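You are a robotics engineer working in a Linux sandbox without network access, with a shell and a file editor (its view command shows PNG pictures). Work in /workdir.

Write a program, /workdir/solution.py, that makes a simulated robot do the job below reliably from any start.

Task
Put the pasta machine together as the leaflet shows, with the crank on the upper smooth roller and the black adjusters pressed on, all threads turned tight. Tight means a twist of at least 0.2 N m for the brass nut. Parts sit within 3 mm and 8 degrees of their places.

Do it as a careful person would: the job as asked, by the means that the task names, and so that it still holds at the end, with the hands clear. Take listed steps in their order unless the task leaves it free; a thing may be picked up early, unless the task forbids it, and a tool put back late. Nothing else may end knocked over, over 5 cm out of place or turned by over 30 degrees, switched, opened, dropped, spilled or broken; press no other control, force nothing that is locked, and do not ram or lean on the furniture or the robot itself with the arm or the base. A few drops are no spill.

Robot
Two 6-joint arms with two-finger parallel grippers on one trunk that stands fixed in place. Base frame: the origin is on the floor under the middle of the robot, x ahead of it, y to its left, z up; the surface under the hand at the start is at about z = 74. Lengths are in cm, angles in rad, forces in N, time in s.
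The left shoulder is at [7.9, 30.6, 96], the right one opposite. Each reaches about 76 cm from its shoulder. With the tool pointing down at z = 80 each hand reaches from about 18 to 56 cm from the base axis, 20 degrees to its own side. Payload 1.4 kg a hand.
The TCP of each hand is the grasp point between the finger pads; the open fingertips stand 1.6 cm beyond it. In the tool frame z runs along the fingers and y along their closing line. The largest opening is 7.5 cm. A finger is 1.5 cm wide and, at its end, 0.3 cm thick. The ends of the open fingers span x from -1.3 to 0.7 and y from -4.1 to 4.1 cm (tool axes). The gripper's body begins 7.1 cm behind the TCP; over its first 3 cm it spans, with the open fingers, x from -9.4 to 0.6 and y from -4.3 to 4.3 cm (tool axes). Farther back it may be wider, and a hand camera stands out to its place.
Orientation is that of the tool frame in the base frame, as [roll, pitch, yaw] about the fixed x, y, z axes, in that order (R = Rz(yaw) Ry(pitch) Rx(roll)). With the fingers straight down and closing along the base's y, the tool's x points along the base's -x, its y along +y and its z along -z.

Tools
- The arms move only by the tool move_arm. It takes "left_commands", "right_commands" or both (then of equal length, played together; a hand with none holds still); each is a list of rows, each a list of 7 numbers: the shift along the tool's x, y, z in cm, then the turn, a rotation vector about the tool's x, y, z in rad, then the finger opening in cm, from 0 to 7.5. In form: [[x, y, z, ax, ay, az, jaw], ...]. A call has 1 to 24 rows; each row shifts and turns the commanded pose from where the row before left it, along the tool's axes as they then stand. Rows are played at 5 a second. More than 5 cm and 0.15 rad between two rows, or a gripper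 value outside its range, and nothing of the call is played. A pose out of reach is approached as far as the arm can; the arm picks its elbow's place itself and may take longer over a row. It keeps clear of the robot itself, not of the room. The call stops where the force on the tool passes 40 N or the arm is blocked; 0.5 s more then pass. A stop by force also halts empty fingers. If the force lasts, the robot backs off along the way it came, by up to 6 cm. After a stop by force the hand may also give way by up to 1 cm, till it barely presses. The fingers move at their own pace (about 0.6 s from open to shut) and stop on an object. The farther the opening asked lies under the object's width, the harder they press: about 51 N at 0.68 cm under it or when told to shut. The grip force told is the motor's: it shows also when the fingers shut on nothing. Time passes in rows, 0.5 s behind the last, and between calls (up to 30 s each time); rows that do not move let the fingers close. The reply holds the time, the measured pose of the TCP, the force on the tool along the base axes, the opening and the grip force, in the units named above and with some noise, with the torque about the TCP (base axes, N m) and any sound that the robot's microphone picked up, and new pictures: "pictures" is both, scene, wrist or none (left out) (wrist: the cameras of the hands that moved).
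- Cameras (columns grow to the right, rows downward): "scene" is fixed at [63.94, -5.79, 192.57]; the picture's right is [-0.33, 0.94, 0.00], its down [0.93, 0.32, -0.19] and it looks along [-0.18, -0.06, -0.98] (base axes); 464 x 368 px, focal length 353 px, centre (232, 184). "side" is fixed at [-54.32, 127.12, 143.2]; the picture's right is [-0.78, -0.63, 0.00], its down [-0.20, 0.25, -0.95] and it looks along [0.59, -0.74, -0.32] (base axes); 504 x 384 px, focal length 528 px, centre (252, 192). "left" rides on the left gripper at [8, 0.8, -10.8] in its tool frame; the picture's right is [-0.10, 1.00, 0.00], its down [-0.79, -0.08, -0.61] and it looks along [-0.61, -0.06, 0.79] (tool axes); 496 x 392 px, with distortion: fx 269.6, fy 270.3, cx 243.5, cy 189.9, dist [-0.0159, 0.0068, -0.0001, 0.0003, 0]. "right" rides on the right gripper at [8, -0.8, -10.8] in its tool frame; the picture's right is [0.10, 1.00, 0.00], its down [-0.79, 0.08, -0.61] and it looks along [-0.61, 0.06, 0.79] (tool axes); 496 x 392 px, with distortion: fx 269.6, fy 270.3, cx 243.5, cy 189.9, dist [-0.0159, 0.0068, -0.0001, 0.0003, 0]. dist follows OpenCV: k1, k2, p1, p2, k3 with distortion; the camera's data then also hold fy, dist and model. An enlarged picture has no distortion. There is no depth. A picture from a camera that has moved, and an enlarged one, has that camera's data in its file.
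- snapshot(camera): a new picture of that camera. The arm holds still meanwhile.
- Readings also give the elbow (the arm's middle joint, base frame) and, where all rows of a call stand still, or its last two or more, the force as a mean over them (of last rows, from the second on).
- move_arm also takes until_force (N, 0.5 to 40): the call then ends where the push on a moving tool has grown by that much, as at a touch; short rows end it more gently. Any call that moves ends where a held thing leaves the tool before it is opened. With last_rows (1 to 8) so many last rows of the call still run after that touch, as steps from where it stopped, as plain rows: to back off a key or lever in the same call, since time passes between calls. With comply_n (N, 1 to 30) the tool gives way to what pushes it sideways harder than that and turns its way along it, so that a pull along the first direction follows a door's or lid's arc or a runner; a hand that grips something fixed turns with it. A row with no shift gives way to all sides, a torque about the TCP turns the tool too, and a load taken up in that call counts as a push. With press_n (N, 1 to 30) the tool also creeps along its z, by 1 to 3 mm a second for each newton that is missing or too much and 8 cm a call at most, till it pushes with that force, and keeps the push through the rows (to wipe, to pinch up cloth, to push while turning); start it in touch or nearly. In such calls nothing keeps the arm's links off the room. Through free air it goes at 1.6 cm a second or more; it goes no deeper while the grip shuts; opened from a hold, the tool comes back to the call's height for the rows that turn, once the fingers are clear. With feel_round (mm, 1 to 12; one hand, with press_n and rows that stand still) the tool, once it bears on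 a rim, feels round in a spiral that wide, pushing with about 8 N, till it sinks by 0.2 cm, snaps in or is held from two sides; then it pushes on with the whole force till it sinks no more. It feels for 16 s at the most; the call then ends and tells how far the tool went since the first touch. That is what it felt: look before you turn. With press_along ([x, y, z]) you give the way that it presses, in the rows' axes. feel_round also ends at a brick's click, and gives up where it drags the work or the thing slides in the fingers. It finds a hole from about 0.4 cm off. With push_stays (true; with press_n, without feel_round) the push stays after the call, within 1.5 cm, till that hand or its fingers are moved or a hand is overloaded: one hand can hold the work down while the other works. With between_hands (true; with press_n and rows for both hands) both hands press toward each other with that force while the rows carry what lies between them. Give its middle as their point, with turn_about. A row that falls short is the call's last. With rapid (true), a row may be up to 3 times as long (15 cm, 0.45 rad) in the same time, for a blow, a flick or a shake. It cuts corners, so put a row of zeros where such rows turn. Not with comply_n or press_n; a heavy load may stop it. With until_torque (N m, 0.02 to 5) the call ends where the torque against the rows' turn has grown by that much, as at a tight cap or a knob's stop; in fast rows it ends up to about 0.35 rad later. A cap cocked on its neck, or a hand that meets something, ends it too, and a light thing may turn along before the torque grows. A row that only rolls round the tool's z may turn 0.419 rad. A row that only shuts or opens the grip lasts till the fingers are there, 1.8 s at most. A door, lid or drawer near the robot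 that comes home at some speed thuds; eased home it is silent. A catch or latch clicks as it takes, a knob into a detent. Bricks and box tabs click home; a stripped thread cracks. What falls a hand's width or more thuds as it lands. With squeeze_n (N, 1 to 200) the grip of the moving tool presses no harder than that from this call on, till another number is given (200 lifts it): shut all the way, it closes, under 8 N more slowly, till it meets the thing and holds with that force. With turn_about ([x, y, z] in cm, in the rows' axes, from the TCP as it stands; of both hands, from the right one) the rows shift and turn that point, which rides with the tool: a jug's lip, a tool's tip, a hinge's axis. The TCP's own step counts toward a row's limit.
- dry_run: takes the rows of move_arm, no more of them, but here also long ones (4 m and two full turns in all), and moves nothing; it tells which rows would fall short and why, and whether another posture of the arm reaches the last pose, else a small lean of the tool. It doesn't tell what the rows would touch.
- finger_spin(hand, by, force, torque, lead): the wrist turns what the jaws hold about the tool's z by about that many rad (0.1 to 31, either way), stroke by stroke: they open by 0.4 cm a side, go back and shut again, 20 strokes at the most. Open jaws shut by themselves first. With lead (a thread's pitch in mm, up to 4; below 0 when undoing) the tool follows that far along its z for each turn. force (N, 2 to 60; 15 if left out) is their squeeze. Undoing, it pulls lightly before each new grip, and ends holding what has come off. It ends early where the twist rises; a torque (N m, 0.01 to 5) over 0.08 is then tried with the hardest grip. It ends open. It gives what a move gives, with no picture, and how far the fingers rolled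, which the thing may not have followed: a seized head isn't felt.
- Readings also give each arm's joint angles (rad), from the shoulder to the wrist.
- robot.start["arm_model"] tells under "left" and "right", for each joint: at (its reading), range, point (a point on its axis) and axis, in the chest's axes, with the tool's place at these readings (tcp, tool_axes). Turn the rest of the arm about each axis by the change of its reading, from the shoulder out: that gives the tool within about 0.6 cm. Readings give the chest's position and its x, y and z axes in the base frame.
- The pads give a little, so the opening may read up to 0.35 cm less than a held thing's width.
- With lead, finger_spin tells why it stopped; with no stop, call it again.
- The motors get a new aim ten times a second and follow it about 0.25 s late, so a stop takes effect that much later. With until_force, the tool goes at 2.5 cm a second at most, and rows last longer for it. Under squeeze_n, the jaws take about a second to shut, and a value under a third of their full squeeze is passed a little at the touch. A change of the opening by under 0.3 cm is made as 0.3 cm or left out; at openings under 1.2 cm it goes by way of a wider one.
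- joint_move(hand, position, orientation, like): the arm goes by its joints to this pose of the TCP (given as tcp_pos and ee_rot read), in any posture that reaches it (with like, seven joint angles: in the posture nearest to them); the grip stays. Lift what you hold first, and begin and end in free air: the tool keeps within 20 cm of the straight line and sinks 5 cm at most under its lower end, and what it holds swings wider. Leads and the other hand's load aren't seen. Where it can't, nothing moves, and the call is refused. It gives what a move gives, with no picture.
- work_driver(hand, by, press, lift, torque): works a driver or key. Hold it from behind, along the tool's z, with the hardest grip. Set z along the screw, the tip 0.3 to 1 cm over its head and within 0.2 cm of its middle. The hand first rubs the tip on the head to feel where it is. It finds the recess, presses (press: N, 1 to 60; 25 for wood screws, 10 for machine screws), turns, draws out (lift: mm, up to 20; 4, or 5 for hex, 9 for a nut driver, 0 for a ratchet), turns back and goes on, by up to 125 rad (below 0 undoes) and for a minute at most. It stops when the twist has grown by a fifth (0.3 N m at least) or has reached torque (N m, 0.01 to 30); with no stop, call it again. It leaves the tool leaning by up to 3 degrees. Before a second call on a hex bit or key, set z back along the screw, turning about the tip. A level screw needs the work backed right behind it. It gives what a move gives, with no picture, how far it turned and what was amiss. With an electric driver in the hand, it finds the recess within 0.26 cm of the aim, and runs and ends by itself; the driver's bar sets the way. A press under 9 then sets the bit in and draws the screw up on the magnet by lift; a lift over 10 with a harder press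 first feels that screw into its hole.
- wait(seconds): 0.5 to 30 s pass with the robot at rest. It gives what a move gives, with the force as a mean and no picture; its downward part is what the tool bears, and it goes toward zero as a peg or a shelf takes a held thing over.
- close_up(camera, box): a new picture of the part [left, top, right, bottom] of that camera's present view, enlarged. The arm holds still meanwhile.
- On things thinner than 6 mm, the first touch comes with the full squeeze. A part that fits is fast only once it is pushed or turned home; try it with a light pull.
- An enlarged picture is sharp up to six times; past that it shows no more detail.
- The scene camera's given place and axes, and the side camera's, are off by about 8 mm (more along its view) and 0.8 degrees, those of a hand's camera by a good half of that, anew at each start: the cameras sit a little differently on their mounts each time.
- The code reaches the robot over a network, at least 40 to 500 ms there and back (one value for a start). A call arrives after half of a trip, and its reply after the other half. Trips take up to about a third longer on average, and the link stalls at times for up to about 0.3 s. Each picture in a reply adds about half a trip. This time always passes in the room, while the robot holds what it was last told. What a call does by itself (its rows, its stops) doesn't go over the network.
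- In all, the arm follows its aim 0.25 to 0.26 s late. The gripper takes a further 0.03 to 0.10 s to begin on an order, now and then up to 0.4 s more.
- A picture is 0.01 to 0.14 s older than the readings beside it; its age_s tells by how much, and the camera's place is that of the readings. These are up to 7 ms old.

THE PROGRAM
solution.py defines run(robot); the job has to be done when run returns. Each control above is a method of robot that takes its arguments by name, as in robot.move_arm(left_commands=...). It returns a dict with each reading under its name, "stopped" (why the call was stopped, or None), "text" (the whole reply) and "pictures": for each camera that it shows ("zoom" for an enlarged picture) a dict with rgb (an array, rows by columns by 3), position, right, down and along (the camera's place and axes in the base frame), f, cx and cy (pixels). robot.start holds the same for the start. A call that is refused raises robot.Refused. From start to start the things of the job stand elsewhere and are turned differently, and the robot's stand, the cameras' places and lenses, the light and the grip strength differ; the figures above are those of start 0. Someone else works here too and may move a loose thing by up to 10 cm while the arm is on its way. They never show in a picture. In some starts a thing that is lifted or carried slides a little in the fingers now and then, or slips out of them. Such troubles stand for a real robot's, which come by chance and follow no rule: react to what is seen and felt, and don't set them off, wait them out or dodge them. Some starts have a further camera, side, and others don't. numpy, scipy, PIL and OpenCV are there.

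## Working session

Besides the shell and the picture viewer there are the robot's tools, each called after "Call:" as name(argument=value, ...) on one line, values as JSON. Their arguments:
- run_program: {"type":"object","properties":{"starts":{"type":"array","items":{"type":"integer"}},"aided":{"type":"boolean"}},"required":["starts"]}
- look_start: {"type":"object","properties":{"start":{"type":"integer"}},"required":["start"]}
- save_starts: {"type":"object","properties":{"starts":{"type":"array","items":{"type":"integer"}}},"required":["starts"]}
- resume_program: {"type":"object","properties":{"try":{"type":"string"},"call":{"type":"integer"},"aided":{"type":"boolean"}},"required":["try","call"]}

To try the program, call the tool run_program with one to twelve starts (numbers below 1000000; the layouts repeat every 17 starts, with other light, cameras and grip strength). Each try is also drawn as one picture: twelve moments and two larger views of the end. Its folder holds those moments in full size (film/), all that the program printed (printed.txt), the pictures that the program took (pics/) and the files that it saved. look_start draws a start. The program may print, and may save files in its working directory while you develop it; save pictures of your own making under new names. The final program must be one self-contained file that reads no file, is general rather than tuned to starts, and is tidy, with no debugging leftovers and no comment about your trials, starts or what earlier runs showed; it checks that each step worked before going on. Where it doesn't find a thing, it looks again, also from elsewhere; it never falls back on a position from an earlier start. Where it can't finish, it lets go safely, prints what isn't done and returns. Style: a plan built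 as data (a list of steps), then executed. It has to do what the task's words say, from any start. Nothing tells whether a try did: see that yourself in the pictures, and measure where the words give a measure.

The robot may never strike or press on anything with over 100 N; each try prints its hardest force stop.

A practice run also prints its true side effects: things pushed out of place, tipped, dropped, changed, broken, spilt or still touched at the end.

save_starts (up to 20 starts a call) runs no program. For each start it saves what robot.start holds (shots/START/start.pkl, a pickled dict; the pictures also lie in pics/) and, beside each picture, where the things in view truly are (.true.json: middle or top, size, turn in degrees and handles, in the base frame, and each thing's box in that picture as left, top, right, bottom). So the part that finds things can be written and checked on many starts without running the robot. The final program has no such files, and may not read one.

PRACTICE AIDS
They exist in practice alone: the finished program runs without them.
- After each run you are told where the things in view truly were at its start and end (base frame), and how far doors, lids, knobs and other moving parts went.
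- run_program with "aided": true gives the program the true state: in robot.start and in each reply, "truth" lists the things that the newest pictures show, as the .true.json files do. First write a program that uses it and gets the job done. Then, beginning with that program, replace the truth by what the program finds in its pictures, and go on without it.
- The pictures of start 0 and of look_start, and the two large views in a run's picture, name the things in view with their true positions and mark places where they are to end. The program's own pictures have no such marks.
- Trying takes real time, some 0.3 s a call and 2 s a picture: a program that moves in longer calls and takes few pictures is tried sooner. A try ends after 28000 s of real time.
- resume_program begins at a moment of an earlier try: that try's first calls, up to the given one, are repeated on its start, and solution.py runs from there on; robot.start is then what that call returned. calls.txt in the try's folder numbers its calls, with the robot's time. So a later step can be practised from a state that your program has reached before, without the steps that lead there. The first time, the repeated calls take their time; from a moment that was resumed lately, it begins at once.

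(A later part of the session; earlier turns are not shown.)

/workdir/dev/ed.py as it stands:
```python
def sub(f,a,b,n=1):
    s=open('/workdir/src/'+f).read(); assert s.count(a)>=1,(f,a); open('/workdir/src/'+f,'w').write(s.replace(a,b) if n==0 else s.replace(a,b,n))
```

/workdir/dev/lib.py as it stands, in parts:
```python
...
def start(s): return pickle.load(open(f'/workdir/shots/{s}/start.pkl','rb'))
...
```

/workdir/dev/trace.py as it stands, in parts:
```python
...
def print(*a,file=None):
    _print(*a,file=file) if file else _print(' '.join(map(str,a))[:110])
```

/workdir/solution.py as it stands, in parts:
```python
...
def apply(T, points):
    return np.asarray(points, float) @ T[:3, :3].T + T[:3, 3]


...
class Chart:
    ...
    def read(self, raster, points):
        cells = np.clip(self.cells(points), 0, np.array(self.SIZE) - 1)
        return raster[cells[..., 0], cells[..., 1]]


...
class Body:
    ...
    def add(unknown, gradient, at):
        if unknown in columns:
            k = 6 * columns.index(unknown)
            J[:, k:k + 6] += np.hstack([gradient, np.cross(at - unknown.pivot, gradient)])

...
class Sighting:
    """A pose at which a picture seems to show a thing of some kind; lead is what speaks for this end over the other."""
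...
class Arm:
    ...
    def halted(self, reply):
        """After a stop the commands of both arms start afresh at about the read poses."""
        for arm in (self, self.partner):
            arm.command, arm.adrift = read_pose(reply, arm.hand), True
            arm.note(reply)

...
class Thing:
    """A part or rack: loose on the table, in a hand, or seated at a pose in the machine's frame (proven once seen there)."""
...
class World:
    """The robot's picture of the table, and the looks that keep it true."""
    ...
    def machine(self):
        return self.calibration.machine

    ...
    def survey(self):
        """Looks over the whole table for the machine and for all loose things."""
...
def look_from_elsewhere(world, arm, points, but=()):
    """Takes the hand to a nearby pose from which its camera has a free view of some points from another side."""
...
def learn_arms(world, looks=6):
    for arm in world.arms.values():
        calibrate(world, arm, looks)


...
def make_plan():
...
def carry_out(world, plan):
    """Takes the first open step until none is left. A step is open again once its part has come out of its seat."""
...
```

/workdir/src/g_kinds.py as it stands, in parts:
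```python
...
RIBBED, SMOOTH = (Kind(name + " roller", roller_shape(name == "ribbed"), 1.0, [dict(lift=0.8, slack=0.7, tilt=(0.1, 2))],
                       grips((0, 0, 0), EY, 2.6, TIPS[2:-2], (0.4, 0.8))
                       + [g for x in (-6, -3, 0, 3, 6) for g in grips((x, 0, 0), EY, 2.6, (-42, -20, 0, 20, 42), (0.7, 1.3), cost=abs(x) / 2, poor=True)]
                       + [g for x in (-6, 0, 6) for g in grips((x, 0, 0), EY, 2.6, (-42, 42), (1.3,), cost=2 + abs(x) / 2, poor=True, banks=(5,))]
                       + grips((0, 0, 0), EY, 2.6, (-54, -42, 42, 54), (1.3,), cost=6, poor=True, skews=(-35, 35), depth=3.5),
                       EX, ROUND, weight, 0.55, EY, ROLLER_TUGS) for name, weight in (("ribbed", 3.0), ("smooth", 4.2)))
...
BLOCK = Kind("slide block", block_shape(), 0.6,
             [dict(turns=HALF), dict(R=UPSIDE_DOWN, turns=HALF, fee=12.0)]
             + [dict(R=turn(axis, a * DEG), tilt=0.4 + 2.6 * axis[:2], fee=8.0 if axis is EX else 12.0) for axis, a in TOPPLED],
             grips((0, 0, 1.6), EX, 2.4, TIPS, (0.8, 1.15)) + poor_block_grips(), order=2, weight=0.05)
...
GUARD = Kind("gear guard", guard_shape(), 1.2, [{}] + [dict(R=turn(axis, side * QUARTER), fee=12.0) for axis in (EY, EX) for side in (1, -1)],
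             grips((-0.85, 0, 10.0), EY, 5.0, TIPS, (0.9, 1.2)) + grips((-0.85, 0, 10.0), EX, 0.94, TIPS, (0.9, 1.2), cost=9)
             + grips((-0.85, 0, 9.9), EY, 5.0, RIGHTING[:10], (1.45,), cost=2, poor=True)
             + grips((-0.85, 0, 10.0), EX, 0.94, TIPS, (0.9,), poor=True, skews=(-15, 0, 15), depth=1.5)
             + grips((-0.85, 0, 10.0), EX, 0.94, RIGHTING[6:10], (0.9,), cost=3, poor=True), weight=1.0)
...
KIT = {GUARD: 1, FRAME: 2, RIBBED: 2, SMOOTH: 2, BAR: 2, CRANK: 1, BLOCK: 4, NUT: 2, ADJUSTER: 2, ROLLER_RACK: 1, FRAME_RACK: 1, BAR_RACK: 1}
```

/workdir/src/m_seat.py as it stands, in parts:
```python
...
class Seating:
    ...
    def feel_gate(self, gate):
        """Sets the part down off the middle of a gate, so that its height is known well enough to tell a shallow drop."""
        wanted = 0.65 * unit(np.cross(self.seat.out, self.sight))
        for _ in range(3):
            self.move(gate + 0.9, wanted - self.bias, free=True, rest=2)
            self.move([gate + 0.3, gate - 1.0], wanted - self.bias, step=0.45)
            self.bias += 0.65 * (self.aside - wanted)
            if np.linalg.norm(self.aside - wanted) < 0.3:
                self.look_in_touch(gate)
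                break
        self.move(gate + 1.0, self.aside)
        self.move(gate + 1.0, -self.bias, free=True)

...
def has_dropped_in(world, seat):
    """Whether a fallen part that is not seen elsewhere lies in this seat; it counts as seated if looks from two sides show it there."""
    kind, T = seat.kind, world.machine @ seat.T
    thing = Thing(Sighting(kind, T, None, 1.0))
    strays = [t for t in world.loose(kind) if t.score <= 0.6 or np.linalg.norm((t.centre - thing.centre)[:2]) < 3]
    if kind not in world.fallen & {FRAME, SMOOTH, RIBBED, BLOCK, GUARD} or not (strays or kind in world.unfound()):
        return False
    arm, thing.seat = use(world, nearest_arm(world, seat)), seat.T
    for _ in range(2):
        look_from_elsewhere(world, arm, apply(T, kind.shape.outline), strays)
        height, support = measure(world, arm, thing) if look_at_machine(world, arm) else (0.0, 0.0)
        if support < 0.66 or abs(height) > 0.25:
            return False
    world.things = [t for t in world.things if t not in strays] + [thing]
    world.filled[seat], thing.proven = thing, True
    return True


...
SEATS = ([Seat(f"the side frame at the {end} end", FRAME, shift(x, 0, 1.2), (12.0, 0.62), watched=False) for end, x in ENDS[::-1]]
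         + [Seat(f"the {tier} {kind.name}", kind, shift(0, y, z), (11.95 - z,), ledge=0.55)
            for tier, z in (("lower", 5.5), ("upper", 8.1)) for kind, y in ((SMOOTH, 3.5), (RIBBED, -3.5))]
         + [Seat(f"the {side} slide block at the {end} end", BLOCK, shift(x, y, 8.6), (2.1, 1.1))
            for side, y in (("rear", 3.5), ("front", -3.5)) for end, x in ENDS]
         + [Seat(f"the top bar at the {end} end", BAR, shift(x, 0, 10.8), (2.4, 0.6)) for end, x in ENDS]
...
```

Call:
resume_program(try="077_start161", call=344, aided=true)

```text
start 161: the program ran to its end; ended at 2351 s after 1144 calls; force stops 0; side effects: pm adjuster0 on the floor; picture: runs/079_start161/film.png
truly, at the start (base frame, cm): machine base middle [45.5, 7.8, 80.6], turned -90.0 degrees; smooth roller middle [34.8, 37.3, 76.6], turned -90.0 degrees; ribbed roller middle [41.3, 37.3, 76.6], turned -90.0 degrees; smooth roller middle [54.6, 39.8, 75.3], turned 100.0 degrees; ribbed roller middle [28.3, 37.3, 76.6], turned -90.0 degrees; slide block middle [29.7, -1.3, 75.0], turned 21.0 degrees; slide block middle [24.1, 24.8, 75.0], turned 1.0 degrees; side frame middle [57.2, -17.9, 79.9], turned -77.0 degrees; top bar middle [31.1, -12.8, 76.3], turned -89.0 degrees; slide block middle [54.1, 23.0, 75.0], turned 11.0 degrees; slide block middle [45.3, -10.7, 75.0], turned 152.0 degrees; side frame middle [58.8, -24.7, 79.9], turned -77.0 degrees; top bar middle [31.1, -18.8, 76.3], turned -89.0 degrees; gear guard middle [60.7, 6.8, 79.4], turned 23.0 degrees; crank handle middle [28.1, 14.2, 75.0], turned -86.0 degrees; brass nut middle [37.9, -28.2, 74.9], turned 164.0 degrees
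truly, at the end (base frame, cm): machine base middle [45.6, -0.8, 80.6], turned -112.0 degrees; smooth roller middle [47.9, -4.3, 79.5], turned -112.0 degrees; ribbed roller middle [50.6, -30.3, 75.3], turned -169.0 degrees; smooth roller middle [48.0, -4.4, 82.1], turned -112.0 degrees; ribbed roller middle [41.4, -1.8, 79.5], turned -112.0 degrees; slide block middle [45.0, -11.5, 83.6], turned -112.0 degrees; slide block middle [51.3, 3.9, 83.6], turned 68.0 degrees; side frame middle [41.8, -10.2, 80.3], turned -112.0 degrees; top bar middle [31.1, -12.8, 76.3], turned -89.0 degrees; slide block middle [54.1, 23.0, 75.0], turned 11.0 degrees; slide block middle [44.7, -14.8, 75.0], turned 159.0 degrees; side frame middle [48.0, 5.2, 80.3], turned -112.0 degrees; top bar middle [31.1, -18.8, 76.3], turned -89.0 degrees; gear guard middle [60.7, 6.8, 79.4], turned 23.0 degrees; crank handle middle [28.1, 14.2, 75.0], turned -86.0 degrees; brass nut middle [38.2, -28.1, 74.9], turned 166.0 degrees
fit the upper ribbed roller: no ribbed roller is in sight
fit the upper ribbed roller: no ribbed roller is in sight
fit the upper ribbed roller: no ribbed roller is in sight
fit the upper ribbed roller: no ribbed roller is in sight
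fit the upper ribbed roller: no ribbed roller is in sight
fit the upper ribbed roller: no hand can get at the ribbed roller
fit the upper ribbed roller: no hand can get at the ribbed roller
the upper ribbed roller has left the fingers
fit the upper ribbed roller: the ribbed roller slipped out of the fingers
not done: fit the upper ribbed roller
seat filled False
empty seat the rear slide block at the guard end False
empty seat the rear slide block at the crank end False
empty seat the front slide block at the guard end False
empty seat the front slide block at the crank end False
empty seat the gear guard False
the pasta machine is put together
the rear slide block at the crank end has left the fingers
the pasta machine is put together
```

```bash
cd /workdir; cp keep/final_076.py solution.py; ls runs | tail -3; grep -nE "TROUBLE|LOST|POOR|STEP|measure|survey ribbed|scan|tug|pick |closing" runs/079_start161/log.txt | cut -c1-190 | head -90
```

```text
077_start162
077_start163
079_start161
5:c11 p10 t656 survey ribbed roller []
18:c21 p20 t656 survey ribbed roller []
47:c54 p32 t748 STEP fit the upper ribbed roller
50:c57 p34 t751 measure ribbed roller support 0.64 seen 223 [ 0.   -0.03 -0.06] [ 0.   -0.03  0.32]
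54:c69 p44 t760 survey ribbed roller []
67:c81 p54 t768 survey ribbed roller []
80:c93 p64 t776 survey ribbed roller []
92:c96 p65 t788 scan ribbed roller [41.44  3.48 76.06] []
95:c98 p66 t792 scan ribbed roller [41.44  3.48 76.06] []
97:c100 p67 t796 scan ribbed roller [43.04 16.38 76.06] []
99:c103 p68 t804 scan ribbed roller [39.84 -9.42 76.06] []
100:c106 p69 t809 scan ribbed roller [ 38.   -40.    74.86] []
101:c108 p70 t812 scan ribbed roller [ 58.   -40.    74.86] []
104:c110 p71 t815 scan ribbed roller [ 38.   -20.    74.86] []
105:c112 p72 t820 scan ribbed roller [ 58.   -20.    74.86] []
108:c114 p73 t822 scan ribbed roller [38.   -0.   74.86] []
109:c116 p74 t827 scan ribbed roller [58.   -0.   74.86] []
111:c120 p75 t834 scan ribbed roller [38.   20.   74.86] []
112:c122 p76 t837 scan ribbed roller [58.   20.   74.86] []
113:c124 p77 t840 scan ribbed roller [38.   40.   74.86] []
114:c126 p78 t845 scan ribbed roller [58.   40.   74.86] []
117:c128 p79 t848 scan ribbed roller [38.   57.   74.86] []
118:c130 p80 t854 scan ribbed roller [58.   57.   74.86] []
121:c132 p81 t858 scan ribbed roller [41.36  3.46 76.07] []
123:c134 p82 t864 scan ribbed roller [41.36  3.46 76.07] []
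125:c136 p83 t869 scan ribbed roller [42.98 16.36 76.06] []
128:c139 p84 t876 scan ribbed roller [39.75 -9.44 76.07] []
129:c139 p84 t876 TROUBLE no ribbed roller is in sight 
133:c152 p94 t887 survey ribbed roller []
146:c164 p104 t894 survey ribbed roller []
159:c176 p114 t902 survey ribbed roller []
169:c176 p114 t902 STEP fit the upper ribbed roller
171:c180 p116 t913 measure ribbed roller support 0.56 seen 156 [ 0.01 -0.02  0.01] [0.   0.17 0.16]
175:c192 p126 t919 survey ribbed roller []
188:c204 p136 t926 survey ribbed roller []
201:c216 p146 t934 survey ribbed roller []
212:c220 p147 t946 scan ribbed roller [41.35  3.46 76.05] []
214:c222 p148 t949 scan ribbed roller [41.35  3.46 76.05] []
217:c224 p149 t955 scan ribbed roller [42.97 16.36 76.04] []
220:c227 p150 t964 scan ribbed roller [39.74 -9.44 76.05] []
223:c230 p151 t969 scan ribbed roller [ 38.   -40.    74.85] []
224:c232 p152 t972 scan ribbed roller [ 58.   -40.    74.85] []
227:c234 p153 t975 scan ribbed roller [ 38.   -20.    74.85] []
230:c236 p154 t978 scan ribbed roller [ 58.   -20.    74.85] []
232:c238 p155 t983 scan ribbed roller [38.   -0.   74.85] []
234:c240 p156 t989 scan ribbed roller [58.   -0.   74.85] []
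236:c243 p157 t996 scan ribbed roller [38.   20.   74.85] []
237:c245 p158 t1000 scan ribbed roller [58.   20.   74.85] []
238:c247 p159 t1003 scan ribbed roller [38.   40.   74.85] []
239:c249 p160 t1006 scan ribbed roller [58.   40.   74.85] []
240:c251 p161 t1011 scan ribbed roller [38.   57.   74.85] []
241:c253 p162 t1014 scan ribbed roller [58.   57.   74.85] []
242:c253 p162 t1014 TROUBLE no ribbed roller is in sight 
246:c266 p172 t1022 survey ribbed roller []
259:c278 p182 t1030 survey ribbed roller []
272:c290 p192 t1038 survey ribbed roller []
289:c300 p196 t1068 STEP fit the upper ribbed roller
292:c303 p198 t1071 measure ribbed roller support 0.65 seen 222 [ 0.   -0.01 -0.08] [ 0.   -0.2  -0.11]
296:c316 p208 t1084 survey ribbed roller []
309:c329 p218 t1093 survey ribbed roller []
322:c342 p228 t1101 survey ribbed roller []
334:c345 p229 t1113 scan ribbed roller [41.34  3.47 76.02] []
336:c348 p230 t1123 scan ribbed roller [41.34  3.47 76.02] []
338:c350 p231 t1128 scan ribbed roller [42.94 16.37 76.02] []
341:c353 p232 t1137 scan ribbed roller [39.74 -9.43 76.02] []
344:c355 p233 t1141 scan ribbed roller [ 38.   -40.    74.82] []
345:c357 p234 t1144 scan ribbed roller [ 58.   -40.    74.82] []
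348:c359 p235 t1148 scan ribbed roller [ 38.   -20.    74.82] []
351:c361 p236 t1151 scan ribbed roller [ 58.   -20.    74.82] []
354:c363 p237 t1155 scan ribbed roller [38.   -0.   74.82] []
357:c365 p238 t1158 scan ribbed roller [58.   -0.   74.82] []
359:c368 p239 t1166 scan ribbed roller [38.   20.   74.82] []
362:c370 p240 t1172 scan ribbed roller [58.   20.   74.82] []
364:c372 p241 t1176 scan ribbed roller [38.   40.   74.82] []
367:c374 p242 t1179 scan ribbed roller [58.   40.   74.82] []
368:c376 p243 t1185 scan ribbed roller [38.   57.   74.82] []
369:c378 p244 t1188 scan ribbed roller [58.   57.   74.82] []
370:c378 p244 t1188 TROUBLE no ribbed roller is in sight 
374:c392 p254 t1198 survey ribbed roller []
387:c404 p264 t1206 survey ribbed roller []
400:c416 p274 t1214 survey ribbed roller []
416:c427 p278 t1244 STEP fit the upper ribbed roller
419:c430 p280 t1246 measure ribbed roller support 0.53 seen 236 [ 0.01 -0.03 -0.01] [ 0.   -0.09  0.29]
423:c444 p290 t1259 survey ribbed roller []
436:c456 p300 t1267 survey ribbed roller []
449:c468 p310 t1275 survey ribbed roller []
461:c471 p311 t1286 scan ribbed roller [41.29  3.49 76.  ] []
464:c473 p312 t1294 scan ribbed roller [41.29  3.49 76.  ] []
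467:c475 p313 t1299 scan ribbed roller [42.93 16.39 76.  ] []
470:c478 p314 t1307 scan ribbed roller [39.65 -9.41 76.  ] []
```

View /workdir/runs/079_start161/film.png

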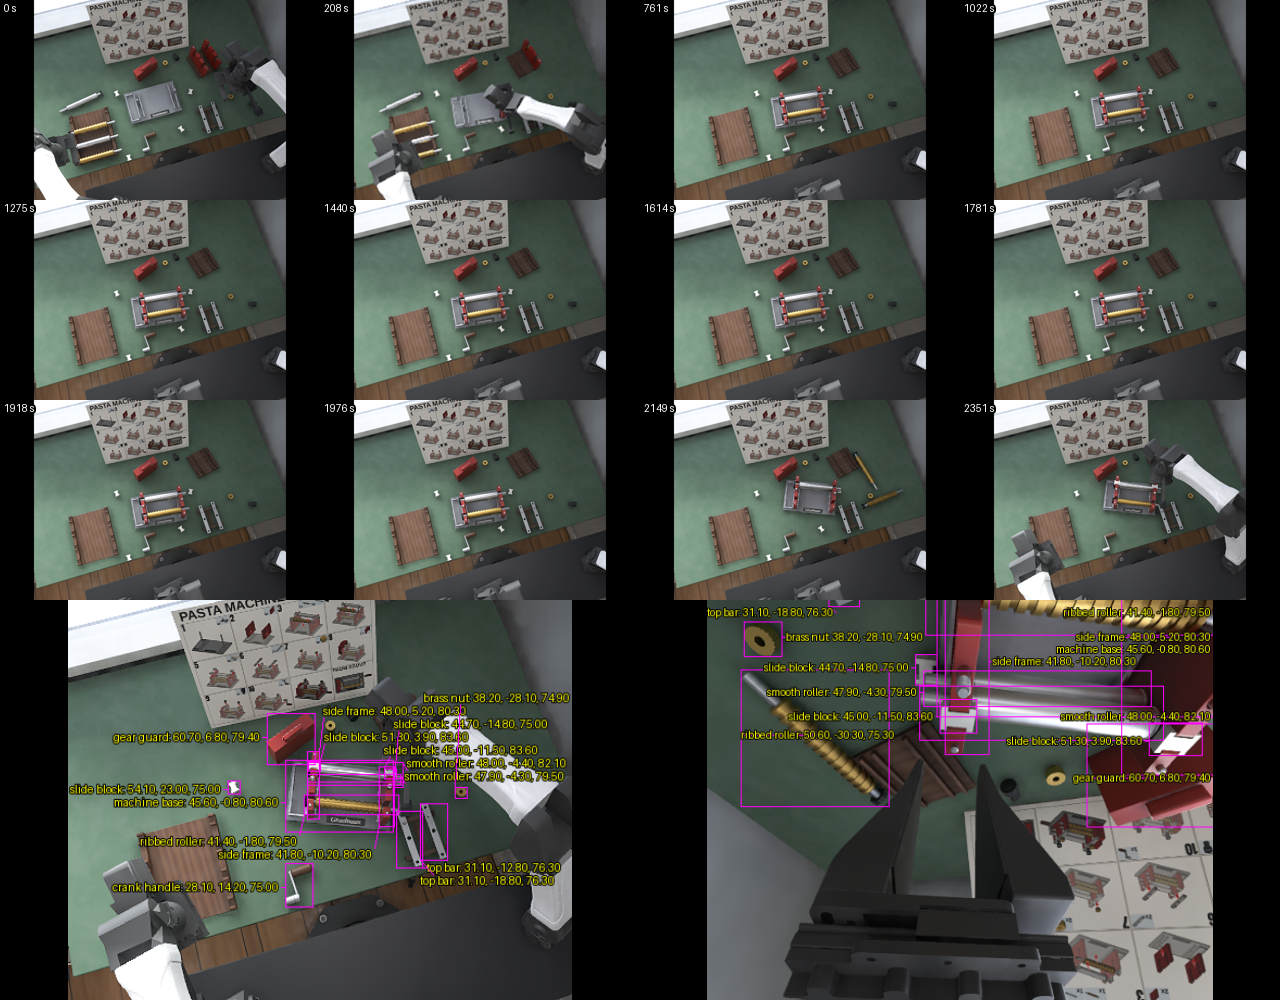

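```bash
cd /workdir; grep -nE "TROUBLE|LOST|POOR|STEP|measure|survey ribbed roller \[\(|scan.*array|tug|pick |closing|put |held ribbed" runs/079_start161/log.txt | awk -F: '$1>470' | cut -c1-200 | head -70; grep -n "sure" src/g_kinds.py | cut -c1-220; echo; grep -hE "measure ribbed" runs/06[679]_start*/log.txt | awk '{print $8}' | sort -n | tr '\n' ' '
```

```text
496:c504 p326 t1360 TROUBLE no ribbed roller is in sight 
543:c553 p360 t1415 STEP fit the upper ribbed roller
546:c556 p362 t1418 measure ribbed roller support 0.76 seen 227 [ 0.01 -0.   -0.04] [0.   0.16 0.22]
549:c559 p364 t1422 measure ribbed roller support 0.62 seen 194 [-0.   -0.    0.05] [-0.   -0.23 -0.2 ]
620:c631 p410 t1527 TROUBLE no ribbed roller is in sight 
668:c680 p444 t1583 STEP fit the upper ribbed roller
671:c683 p446 t1587 measure ribbed roller support 0.53 seen 194 [ 0.02 -0.01  0.02] [ 0.   -0.07  0.5 ]
727:c741 p485 t1665 scan ribbed roller [38.   -0.   74.79] [(array([43.87,  2.96, 76.71]), np.float64(0.647661774039542))]
730:c745 p486 t1676 TROUBLE no hand can get at the ribbed roller 
734:c759 p496 t1709 survey ribbed roller [([47.1, 2.9, 79.1], -97, 0.45)]
747:c771 p506 t1717 survey ribbed roller [([47.1, 2.9, 79.1], -97, 0.45)]
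760:c783 p516 t1726 survey ribbed roller [([47.1, 2.9, 79.1], -97, 0.45)]
778:c793 p520 t1756 STEP fit the upper ribbed roller
781:c796 p522 t1759 measure ribbed roller support 0.66 seen 226 [ 0.01 -0.01 -0.08] [ 0.   -0.13 -0.04]
785:c809 p532 t1769 survey ribbed roller [([47.1, 2.9, 79.1], -96, 0.45)]
798:c821 p542 t1781 survey ribbed roller [([47.1, 2.9, 79.1], -96, 0.45)]
811:c833 p552 t1789 survey ribbed roller [([47.1, 2.9, 79.1], -96, 0.45)]
855:c871 p568 t1875 TROUBLE no hand can get at the ribbed roller 
903:c918 p602 t1945 STEP fit the upper ribbed roller
906:c921 p604 t1948 measure ribbed roller support 0.65 seen 157 [ 0.   -0.   -0.04] [ 0.   -0.14  0.14]
947:c961 p635 t1988 scan ribbed roller [41.26  3.49 75.98] [(array([41.86,  3.89, 75.66]), np.float64(0.7562423434368807))]
950:c966 p637 t2010 pick right ribbed roller off 0.00 0.0 room 0.39 margin 0.99
951:c969 p637 t2015 closing [-0.03  0.05  0.04]
952:c973 p638 t2030 held ribbed roller support 0.00 seen 0 [-0.  0. -0.] [0. 0. 0.] width 2.5
953:c973 p638 t2030 held ribbed roller support 0.00 seen 0 [0. 0. 0.] [-0.  0. -0.] width 2.5
955:c977 p639 t2067 held ribbed roller support 0.38 seen 192 [-0.02 -0.02 -0.02] [ 0.1  -0.9  -0.11] width 2.54
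956:c977 p639 t2067 held ribbed roller support 0.80 seen 169 [-0.84 -0.   -1.2 ] [ -0.28 -10.16   0.05] width 2.54
957:c979 p639 t2072 put ribbed roller [-0.02 -0.08  0.49]
960:c984 p640 t2080 pick right ribbed roller off 1.70 179.5 room -26.74 margin -2.04
963:c986 p641 t2083 pick right ribbed roller off 0.08 0.8 room 0.50 margin 0.96
964:c988 p641 t2087 closing [-0.07  0.09  0.08]
965:c992 p642 t2092 held ribbed roller support 0.88 seen 171 [ 0.36 -0.   -0.03] [-0.05  1.07 -0.27] width 2.54
966:c993 p642 t2095 TEXT ['stopped in row 6 (right hand): the held thing left the tool; the commanded pose is now the measured one'] None
967:c993 p642 t2095 stopped right stopped in row 6 (right hand): the held thing left the tool; the commanded pose is now the measured one
968:c994 p642 t2097 LOST ribbed roller [ 50.76 -24.02  84.11]
969:c994 p642 t2097 TROUBLE the ribbed roller slipped out of the fingers 
980:c1008 p647 t2121 STEP fit the upper ribbed roller
987:c1022 p658 t2131 survey ribbed roller [([34.1, -33.8, 75.9], -85, np.float64(1.05))]
1001:c1034 p668 t2149 survey ribbed roller [([34.1, -33.8, 75.9], -85, np.float64(1.03))]
1014:c1046 p678 t2166 survey ribbed roller [([34.1, -33.8, 75.9], -85, np.float64(1.04))]
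1026:c1049 p679 t2188 pick right ribbed roller off 0.66 1.4 room 0.29 margin 0.31
1027:c1051 p679 t2194 closing [-0.   -0.03 -0.04]
1028:c1055 p680 t2199 held ribbed roller support 0.86 seen 179 [-0.02 -0.01  0.08] [ 0.03 -0.56  0.09] width 2.57
1031:c1057 p681 t2206 held ribbed roller support 0.91 seen 180 [-0.01 -0.01  0.02] [ 0.03 -0.12  0.01] width 2.57
1036:c1064 p682 t2217 measure ribbed roller support 0.41 seen 158 [-0.   -0.03  0.1 ] [-0.   -0.16 -0.9 ]
1038:c1068 p684 t2222 measure ribbed roller support 0.43 seen 224 [ 0.   -0.02 -0.26] [-0.   -0.06 -0.38]
1040:c1071 p686 t2226 measure ribbed roller support 0.59 seen 136 [-0.    0.02 -0.6 ] [0.   0.06 0.09]
1042:c1071 p686 t2226 STEP fit the rear slide block at the guard end
1045:c1074 p687 t2236 pick left slide block off 0.24 0.0 room 1.14 margin 0.35
1046:c1077 p687 t2240 closing [-0.04  0.11 -0.08]
1088:c1110 p695 t2296 measure slide block support 0.88 seen 119 [ 0.   -0.    0.04] [ 0.28 -0.03  0.09]
1090:c1110 p695 t2296 STEP fit the rear slide block at the crank end
1093:c1114 p696 t2307 pick right slide block off 0.32 0.4 room 1.32 margin 1.01
1094:c1116 p696 t2311 closing [-0.02 -0.01  0.09]
1103:c1130 p699 t2335 measure slide block support 0.89 seen 135 [ 0.01 -0.    0.05] [0.16 0.12 0.14]
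1106:c1140 p700 t2347 LOST slide block [ 44.33 -12.47  86.15]
1107:c1144 p701 t2351 measure slide block support 0.90 seen 135 [ 0.01 -0.    0.04] [0.13 0.15 0.15]
56:    def __init__(self, name, shape, girth, rests, grips=(), axis=EZ, order=1, weight=0.2, sure=0.65, tips_about=None, tugs=()):
57:        self.name, self.shape, self.girth, self.weight, self.sure = name, shape, girth, weight, sure
180:              + grips((2.95, 0, -2.8), EX, 0.5, TIPS, (1.1,), -side * EY, poor=True, skews=(-20, 0, 20), depth=2.0)], weight=0.8, sure=0.6)

0.62 0.64 0.65 0.66 0.68 0.68 0.69 0.69 0.71 0.72 0.77 0.77 0.77 0.78 0.80 0.80 0.81 0.82 0.82 0.83 0.83 0.83 0.84 0.84 0.84 0.84 0.86 0.86 0.86 0.87 0.88 0.88 0.88 0.88 0.89 0.89 
```

```bash
cd /workdir/dev && grep -nE "^(SMOOTH|RIBBED|BLOCK|FRAME|GUARD)|RIBBED" ../src/g_kinds.py | cut -c1-240; python3 - <<'E'
from lib import *
print({k.name:k.sure for k in KIT})
from ed import sub
sub('m_seat.py','it counts as seated if looks from two sides show it there.','it counts as seated if looks from three sides show it there.')
sub('m_seat.py','''    for _ in range(2):
        look_from_elsewhere(world, arm, apply(T, kind.shape.outline), strays)''','''    for _ in range(3):
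        look_from_elsewhere(world, arm, apply(T, kind.shape.outline), strays)''')
sub('m_seat.py','''        if support < 0.66 or abs(height) > 0.25:
''','''        if support < (0.5 if kind is RIBBED else 0.62) or abs(height) > 0.2:
''')
E
cat > /tmp/x2.py <<'E'
MOST_SETBACKS=2
def main(robot):
    robot.start=dict(pickle.load(open('/workdir/shots/161/start.pkl','rb')))
    world=World(robot); world.arms['left'].halted(robot.wait(seconds=0.5))
    for arm in world.arms.values(): arm.jaw=float(min(7.5,arm.width))
    world.survey()
    world.things=[]
    for seat in SEATS[:5]:
        t=Thing(Sighting(seat.kind,world.machine@seat.T,None,1.0)); t.seat=seat.T; t.proven=True; world.things.append(t); world.filled[seat]=t
    world.fallen.add(RIBBED); world.unsought.add(RIBBED)
    world.orderly=None; world.survey(); learn_arms(world)
    plan=make_plan(); world.achieved={s.goal for s in plan[:9]}
    carry_out(world,plan[:10])
    print('seat filled', SEATS[5] in world.filled)
    world.fallen|={BLOCK,GUARD}; world.unfound=lambda: [BLOCK,GUARD]
    for seat in SEATS[6:10]+SEATS[14:15]:
        print('empty seat', seat.name, has_dropped_in(world,seat))
E
cd /workdir; python3 dev/build.py dev/trace.py /tmp/x2.py; python3 -c "compile(open('/workdir/solution.py').read(),'s','exec');print('ok')"
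```

```text
89:FRAME = Kind("side frame", frame_shape(), 1.0,
102:RIBBED, SMOOTH = (Kind(name + " roller", roller_shape(name == "ribbed"), 1.0, [dict(lift=0.8, slack=0.7, tilt=(0.1, 2))],
129:BLOCK = Kind("slide block", block_shape(), 0.6,
166:GUARD = Kind("gear guard", guard_shape(), 1.2, [{}] + [dict(R=turn(axis, side * QUARTER), fee=12.0) for axis in (EY, EX) for side in (1, -1)],
182:FRAME_RACK = Kind("frame rack", frame_rack_shape(), 1.0, [dict(turns=HALF)])
184:KIT = {GUARD: 1, FRAME: 2, RIBBED: 2, SMOOTH: 2, BAR: 2, CRANK: 1, BLOCK: 4, NUT: 2, ADJUSTER: 2, ROLLER_RACK: 1, FRAME_RACK: 1, BAR_RACK: 1}
{'gear guard': 0.65, 'side frame': 0.65, 'ribbed roller': 0.55, 'smooth roller': 0.55, 'top bar': 0.65, 'crank': 0.6, 'slide block': 0.65, 'brass nut': 0.65, 'adjuster': 0.65, 'roller rack': 0.65, 'frame rack': 0.65, 'bar rack': 0.65}
ok
```

Call:
resume_program(try="077_start161", call=344, aided=true)

```text
start 161: the program ran to its end; ended at 771 s after 78 calls; force stops 0; side effects: none; picture: runs/080_start161/film.png
truly, at the start (base frame, cm): machine base middle [45.5, 7.8, 80.6], turned -90.0 degrees; smooth roller middle [34.8, 37.3, 76.6], turned -90.0 degrees; ribbed roller middle [41.3, 37.3, 76.6], turned -90.0 degrees; smooth roller middle [54.6, 39.8, 75.3], turned 100.0 degrees; ribbed roller middle [28.3, 37.3, 76.6], turned -90.0 degrees; slide block middle [29.7, -1.3, 75.0], turned 21.0 degrees; slide block middle [24.1, 24.8, 75.0], turned 1.0 degrees; side frame middle [57.2, -17.9, 79.9], turned -77.0 degrees; top bar middle [31.1, -12.8, 76.3], turned -89.0 degrees; slide block middle [54.1, 23.0, 75.0], turned 11.0 degrees; slide block middle [45.3, -10.7, 75.0], turned 152.0 degrees; side frame middle [58.8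, -24.7, 79.9], turned -77.0 degrees; top bar middle [31.1, -18.8, 76.3], turned -89.0 degrees; gear guard middle [60.7, 6.8, 79.4], turned 23.0 degrees; crank handle middle [28.1, 14.2, 75.0], turned -86.0 degrees; brass nut middle [37.9, -28.2, 74.9], turned 164.0 degrees
truly, at the end (base frame, cm): machine base middle [41.7, 6.0, 80.6], turned -96.0 degrees; smooth roller middle [45.0, 3.2, 79.5], turned -96.0 degrees; ribbed roller middle [38.1, 3.9, 79.5], turned -96.0 degrees; smooth roller middle [45.0, 3.3, 82.1], turned -96.0 degrees; ribbed roller middle [38.0, 3.9, 82.1], turned -96.0 degrees; slide block middle [29.7, -1.3, 75.0], turned 21.0 degrees; slide block middle [24.1, 24.8, 75.0], turned 1.0 degrees; side frame middle [40.7, -4.1, 80.3], turned -96.0 degrees; top bar middle [31.1, -12.8, 76.3], turned -89.0 degrees; slide block middle [54.1, 23.0, 75.0], turned 11.0 degrees; slide block middle [45.3, -10.7, 75.0], turned 152.0 degrees; side frame middle [42.4, 12.5, 80.3], turned -96.0 degrees; top bar middle [31.1, -18.8, 76.3], turned -89.0 degrees; gear guard middle [60.7, 6.8, 79.4], turned 23.0 degrees; crank handle middle [28.1, 14.2, 75.0], turned -86.0 degrees; brass nut middle [37.9, -28.2, 74.9], turned 164.0 degrees
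the pasta machine is put together
seat filled True
empty seat the rear slide block at the guard end False
empty seat the rear slide block at the crank end False
empty seat the front slide block at the guard end False
empty seat the front slide block at the crank end False
empty seat the gear guard False
```

```bash
cd /workdir; cp keep/final_076.py solution.py; R=$(ls runs | tail -1); echo $R; grep -E "TROUBLE|STEP|measure" runs/$R/log.txt | cut -c1-150
```

```text
080_start161
c53 p32 t742 STEP fit the upper ribbed roller
c56 p34 t745 measure ribbed roller support 0.83 seen 146 [-0.   -0.03  0.03] [ 0.    0.01 -0.22]
c59 p36 t749 measure ribbed roller support 0.59 seen 224 [ 0.01  0.   -0.13] [ 0.   -0.25  0.2 ]
c62 p38 t754 measure ribbed roller support 0.65 seen 154 [ 0.   -0.03  0.12] [ 0.   -0.22 -0.22]
c65 p40 t758 measure slide block support 0.29 seen 158 [ 0.01 -0.02  0.02] [ 0.31  0.13 -0.18]
c68 p42 t761 measure slide block support 0.23 seen 146 [-0.    0.01  0.07] [-0.13 -0.02 -0.02]
c71 p44 t764 measure slide block support 0.50 seen 139 [ 0.01  0.   -0.19] [-0.1   0.12 -0.06]
c74 p46 t767 measure slide block support 0.30 seen 154 [-0.01 -0.01  0.2 ] [ 0.28 -0.3  -0.1 ]
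c78 p48 t771 measure gear guard support 0.18 seen 259 [ 0.01  0.01 -0.18] [0.08 1.26 0.43]
```

```bash
cd /workdir; cmp solution.py keep/final_076.py && echo same; ls keep | tail; diff -r keep/src_076 src | head -200
```

```text
same
final_070.py
final_076.py
src_070
src_076
diff -r keep/src_076/f_find.py src/f_find.py
152a153,154
>             if not len(edges):
>                 continue
diff -r keep/src_076/m_seat.py src/m_seat.py
365a366,383
> def has_dropped_in(world, seat):
>     """Whether a fallen part that is not seen elsewhere lies in this seat; it counts as seated if looks from three sides show it there."""
>     kind, T = seat.kind, world.machine @ seat.T
>     thing = Thing(Sighting(kind, T, None, 1.0))
>     strays = [t for t in world.loose(kind) if t.score <= 0.6 or np.linalg.norm((t.centre - thing.centre)[:2]) < 3]
>     if kind not in world.fallen & {FRAME, SMOOTH, RIBBED, BLOCK, GUARD} or not (strays or kind in world.unfound()):
>         return False
>     arm, thing.seat = use(world, nearest_arm(world, seat)), seat.T
>     for _ in range(3):
>         look_from_elsewhere(world, arm, apply(T, kind.shape.outline), strays)
>         height, support = measure(world, arm, thing) if look_at_machine(world, arm) else (0.0, 0.0)
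>         if support < (0.5 if kind is RIBBED else 0.62) or abs(height) > 0.2:
>             return False
>     world.things = [t for t in world.things if t not in strays] + [thing]
>     world.filled[seat], thing.proven = thing, True
>     return True
> 
> 
373a392,393
>     if not any(arm.held for arm in world.arms.values()) and has_dropped_in(world, seat):
>         return
375,376c395,396
<     seating = Seating(world, arm, seat, T)
<     for attempt in range(3):
---
>     seating, height = Seating(world, arm, seat, T), None
>     for _ in range(3):
378c398
<             if not attempt:
---
>             if height is None:
379a400,401
>             else:
>                 seating.take_again(height)
387,389d408
<         if is_home(height) and not (seat.kind is BAR and is_reversed(world, arm, seating.thing)):
<             return
<         seating.take_again(height)
391,393c410,413
<             seating.withdraw()
<             arm.hold, arm.held.pin = arm.hold @ FLIPS[1], np.zeros(4)
<             raise Trouble(f"{seat.name} is the wrong way round")
---
>             break
>     if is_home(height) and not (seat.kind is BAR and is_reversed(world, arm, seating.thing)):
>         return
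>     seating.take_again(height)
394a415,417
>     if is_home(height):
>         arm.hold, arm.held.pin = arm.hold @ FLIPS[1], np.zeros(4)
>         raise Trouble(f"{seat.name} is the wrong way round")
```

```bash
cd /workdir; sed -n 290,425p src/m_seat.py; cat dev/final.py
```

```text
        self.arm.relax()
        self.arm.load = self.seat.kind.weight
        self.move(max(self.height, self.seat.gates[0] + 2 * HOVER), self.aside, step=0.9)

    def release(self):
        self.thing.seat = self.seat.kind.twin_nearest(self.seat.T, self.T)
        self.world.filled[self.seat] = self.thing
        if self.thing not in self.world.things:
            self.world.things.append(self.thing)
        let_go(self.arm, self.width + RELEASE + 0.1)

    def take_again(self, height):
        """Grips the part anew where it has caught on its way in."""
        world, arm, thing = self.world, self.arm, self.thing
        arm.hold, thing.seat = self.hold, moved(thing.seat, height * self.seat.out)
        travel(world, arm, self.tool(height) @ shift(z=-STAND_OFF), self.width + RELEASE + 0.1, rest=2)
        confirm_machine(world, arm)
        arm.reach(self.tool(height), 0.2, tries=2)
        close_fingers(arm, self.width)
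        arm.held, thing.seat = world.filled.pop(self.seat), None
        check_hold(world, arm)
        look_at_held(world, arm, freedom=0.5, view=self.picture())


def measure(world, arm, thing, out=EZ, heights=(0.0,)):
    """How far a hand's camera shows a part out of its seat, and how well the picture bears that out."""
    poses = [world.machine @ moved(thing.seat, height * out) for height in heights]
    view = world.close_up(arm, apply(poses[0], thing.shape.corners), 4.0)
    rows = world.calibration.hand_rows(arm.hand, arm.kin, arm.q, arm.torque, view.T)
    camera = Unknown(view.T, world.calibration.expect(rows) + spread(0.1, 0.2))
    others = [Body(shape, P) for shape, P in world.built([thing])] + world.riders(arm, camera)
    fit([(view, camera)], others + [Body(thing.shape, poses[0], matched=False)], (16, 12, 8, 5, 3, 2))
    cov = spread(np.where(out, 0.3, 0.04), np.where(out * (thing.kind is CRANK), 5.0, 1.0), world.machine)
    body = None
    for T in poses:
        if body is None or body.support < 0.7:
            other = locate(view, thing.shape, T, cov, T[:3, 3], [(b.shape, b.T) for b in others])
            body = other if body is None or other.support > body.support + 0.05 else body
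    offset = (inv(world.machine) @ body.T - thing.seat)[:3, 3]
    trace("measure", thing.kind.name, "support %.2f seen %d" % (body.support, body.seen), offset, world.machine[:3, :3].T @ body.where.offset[3:] / DEG)
    snap("measure", view, others + [body])
    return offset @ out, body.support


def height_in(world, arm, seat, heights, first_look=0):
    """How far the part stands out of its seat, seen from here or else from other sides; a narrow miss takes a second look."""
    thing, glimpses = world.filled[seat], 0
    for looks in range(first_look, first_look + 4):
        if looks:
            look_from_elsewhere(world, arm, apply(world.machine @ thing.seat, thing.shape.outline), [thing])
            confirm_machine(world, arm)
        height, support = measure(world, arm, thing, seat.out, heights)
        glimpses += support > 0.5
        is_narrow = not looks and 0.25 <= height - seat.rest < 0.45
        if support > (0.64 if seat.kind.sure > 0.6 else 0.5) and not is_narrow or glimpses == 3:
            thing.proven = height < seat.rest + 0.25
            return height
    world.forget(thing)
    raise Trouble(f"{seat.name} is not in its place")


def is_reversed(world, arm, bar):
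    """Whether a seated bar has its pin at the wrong end; it is looked at from the side while that is in doubt."""
    lead = bar.pin[0] - bar.pin[1]
    for _ in range(4):
        if abs(lead) > 0.45:
            break
        look_from_elsewhere(world, arm, apply(world.machine @ bar.seat, bar.shape.outline), [bar])
        view = world.close_up(arm, apply(world.machine @ bar.seat, bar.shape.corners), 3.0)
        if world.sight_machine(arm, view) and abs(unit(view.T[:3, 3] - apply(world.machine, bar.seat[:3, 3])) @ world.machine[:3, 1]) < 0.85:
            evidence = pin_evidence(view, world.machine @ bar.seat, world.built([bar]) + [(hand_shape(arm.width), arm.tool)])
            lead += evidence[0] - evidence[1]
            trace("pin at seat", evidence, lead)
    return lead < -0.1


def has_dropped_in(world, seat):
    """Whether a fallen part that is not seen elsewhere lies in this seat; it counts as seated if looks from three sides show it there."""
    kind, T = seat.kind, world.machine @ seat.T
    thing = Thing(Sighting(kind, T, None, 1.0))
    strays = [t for t in world.loose(kind) if t.score <= 0.6 or np.linalg.norm((t.centre - thing.centre)[:2]) < 3]
    if kind not in world.fallen & {FRAME, SMOOTH, RIBBED, BLOCK, GUARD} or not (strays or kind in world.unfound()):
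        return False
    arm, thing.seat = use(world, nearest_arm(world, seat)), seat.T
    for _ in range(3):
        look_from_elsewhere(world, arm, apply(T, kind.shape.outline), strays)
        height, support = measure(world, arm, thing) if look_at_machine(world, arm) else (0.0, 0.0)
        if support < (0.5 if kind is RIBBED else 0.62) or abs(height) > 0.2:
            return False
    world.things = [t for t in world.things if t not in strays] + [thing]
    world.filled[seat], thing.proven = thing, True
    return True


def install(world, seat):
    """Fetches a part, puts it into its seat and looks whether it is home."""
    heights = (seat.rest, *seat.gates[-2:])
    is_home = lambda height: height < seat.rest + 0.25 or seat.kind in (NUT, ADJUSTER, CRANK)
    if seat in world.filled:
        if not is_home(height_in(world, use(world, nearest_arm(world, seat)), seat, heights, first_look=1)):
            raise Trouble(f"{seat.name} is stuck on its way in")
        return
    if not any(arm.held for arm in world.arms.values()) and has_dropped_in(world, seat):
        return
    arm, T = fetch(world, seat)
    seating, height = Seating(world, arm, seat, T), None
    for _ in range(3):
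        try:
            if height is None:
                seating.approach()
            else:
                seating.take_again(height)
            seating.insert()
        except Slipped:
            print(f"{seat.name} has left the fingers")
            if np.linalg.norm(seating.aside) > 3:
                raise
        seating.release()
        height = height_in(world, arm, seat, heights)
        if is_home(height):
            break
    if is_home(height) and not (seat.kind is BAR and is_reversed(world, arm, seating.thing)):
        return
    seating.take_again(height)
    seating.withdraw()
    if is_home(height):
        arm.hold, arm.held.pin = arm.hold @ FLIPS[1], np.zeros(4)
        raise Trouble(f"{seat.name} is the wrong way round")
    raise Trouble(f"{seat.name} does not go home")


def nearest_arm(world, seat):
    return min(world.arms.values(), key=lambda arm: np.linalg.norm(arm.tool[:3, 3] - apply(world.machine, seat.T[:3, 3])))


ENDS = (("guard", -ROD), ("crank", ROD))
"""Builds the clean program: the sources without their tracing statements."""
import ast, glob, re, sys
src=''.join(open(f).read().rstrip('\n')+'\n\n\n' for f in sorted(glob.glob('/workdir/src/*.py'))).rstrip('\n')+'\n'
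DEBUG={'trace','record','snap','checkpoint','record_view'}
lines=src.split('\n'); drop=set()
def is_debug(n): return isinstance(n,ast.Expr) and isinstance(n.value,ast.Call) and getattr(n.value.func,'id',None) in DEBUG
for n in ast.walk(ast.parse(src)):
    for field in ('body','orelse'):
        b=getattr(n,field,None)
        if isinstance(b,list) and b:
            for s in b:
                if is_debug(s): drop|=set(range(s.lineno-1,s.end_lineno))
            if all(is_debug(s) for s in b):
                if isinstance(n,ast.If) and field=='body' and not n.orelse: drop|=set(range(n.lineno-1,n.end_lineno))
                else: print('EMPTY BODY at',n.lineno,lines[n.lineno-1])
out='\n'.join(l for k,l in enumerate(lines) if k not in drop and l not in ('import time','import traceback'))
tree=ast.parse(out)
for w in DEBUG|{'traceback','time'}:
    for n in ast.walk(tree):
        if isinstance(n,ast.Name) and n.id==w: print('LEFT',w,n.lineno,out.split('\n')[n.lineno-1])
loads={n.id for n in ast.walk(tree) if isinstance(n,ast.Name) and isinstance(n.ctx,ast.Load)}|{n.attr for n in ast.walk(tree) if isinstance(n,ast.Attribute) and isinstance(n.ctx,ast.Load)}
for n in ast.walk(tree):
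    if isinstance(n,(ast.FunctionDef,ast.ClassDef)) and n.name not in loads and not n.name.startswith('__') and n.name!='run': print('UNUSED def',n.name)
    if isinstance(n,ast.Attribute) and isinstance(n.ctx,ast.Store) and n.attr not in loads: print('UNUSED attr',n.attr,n.lineno)
    if isinstance(n,ast.FunctionDef):
        L={m.id for m in ast.walk(n) if isinstance(m,ast.Name) and isinstance(m.ctx,ast.Load)}
        for m in ast.walk(n):
            if isinstance(m,ast.Name) and isinstance(m.ctx,ast.Store) and m.id not in L and m.id!='_': print('UNUSED local',n.name,m.id)
        for a in n.args.args:
            if a.arg not in L and a.arg!='self': print('UNUSED arg',n.name,a.arg)
    if isinstance(n,(ast.Import,ast.ImportFrom)):
        for a in n.names:
            if (a.asname or a.name) not in loads: print('UNUSED import',a.name)
for n in tree.body:
    if isinstance(n,ast.Assign):
        for m in ast.walk(n):
            if isinstance(m,ast.Name) and isinstance(m.ctx,ast.Store) and m.id not in loads and m.id!='_': print('UNUSED global',m.id)
open(sys.argv[1] if len(sys.argv)>1 else '/workdir/solution.py','w').write(out)
print(out.count('\n'),'lines; longest',max(map(len,out.split('\n'))))
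```

```bash
cd /workdir; python3 dev/final.py; cp solution.py keep/final_081.py; rm -rf keep/src_081; cp -r src keep/src_081; wc solution.py; diff keep/final_076.py solution.py | wc -l; python3 -c "import ast;ast.parse(open('solution.py').read());import solution;print('ok')"
```

```text
3649 lines; longest 157
  3649  24038 192033 solution.py
55
ok
```

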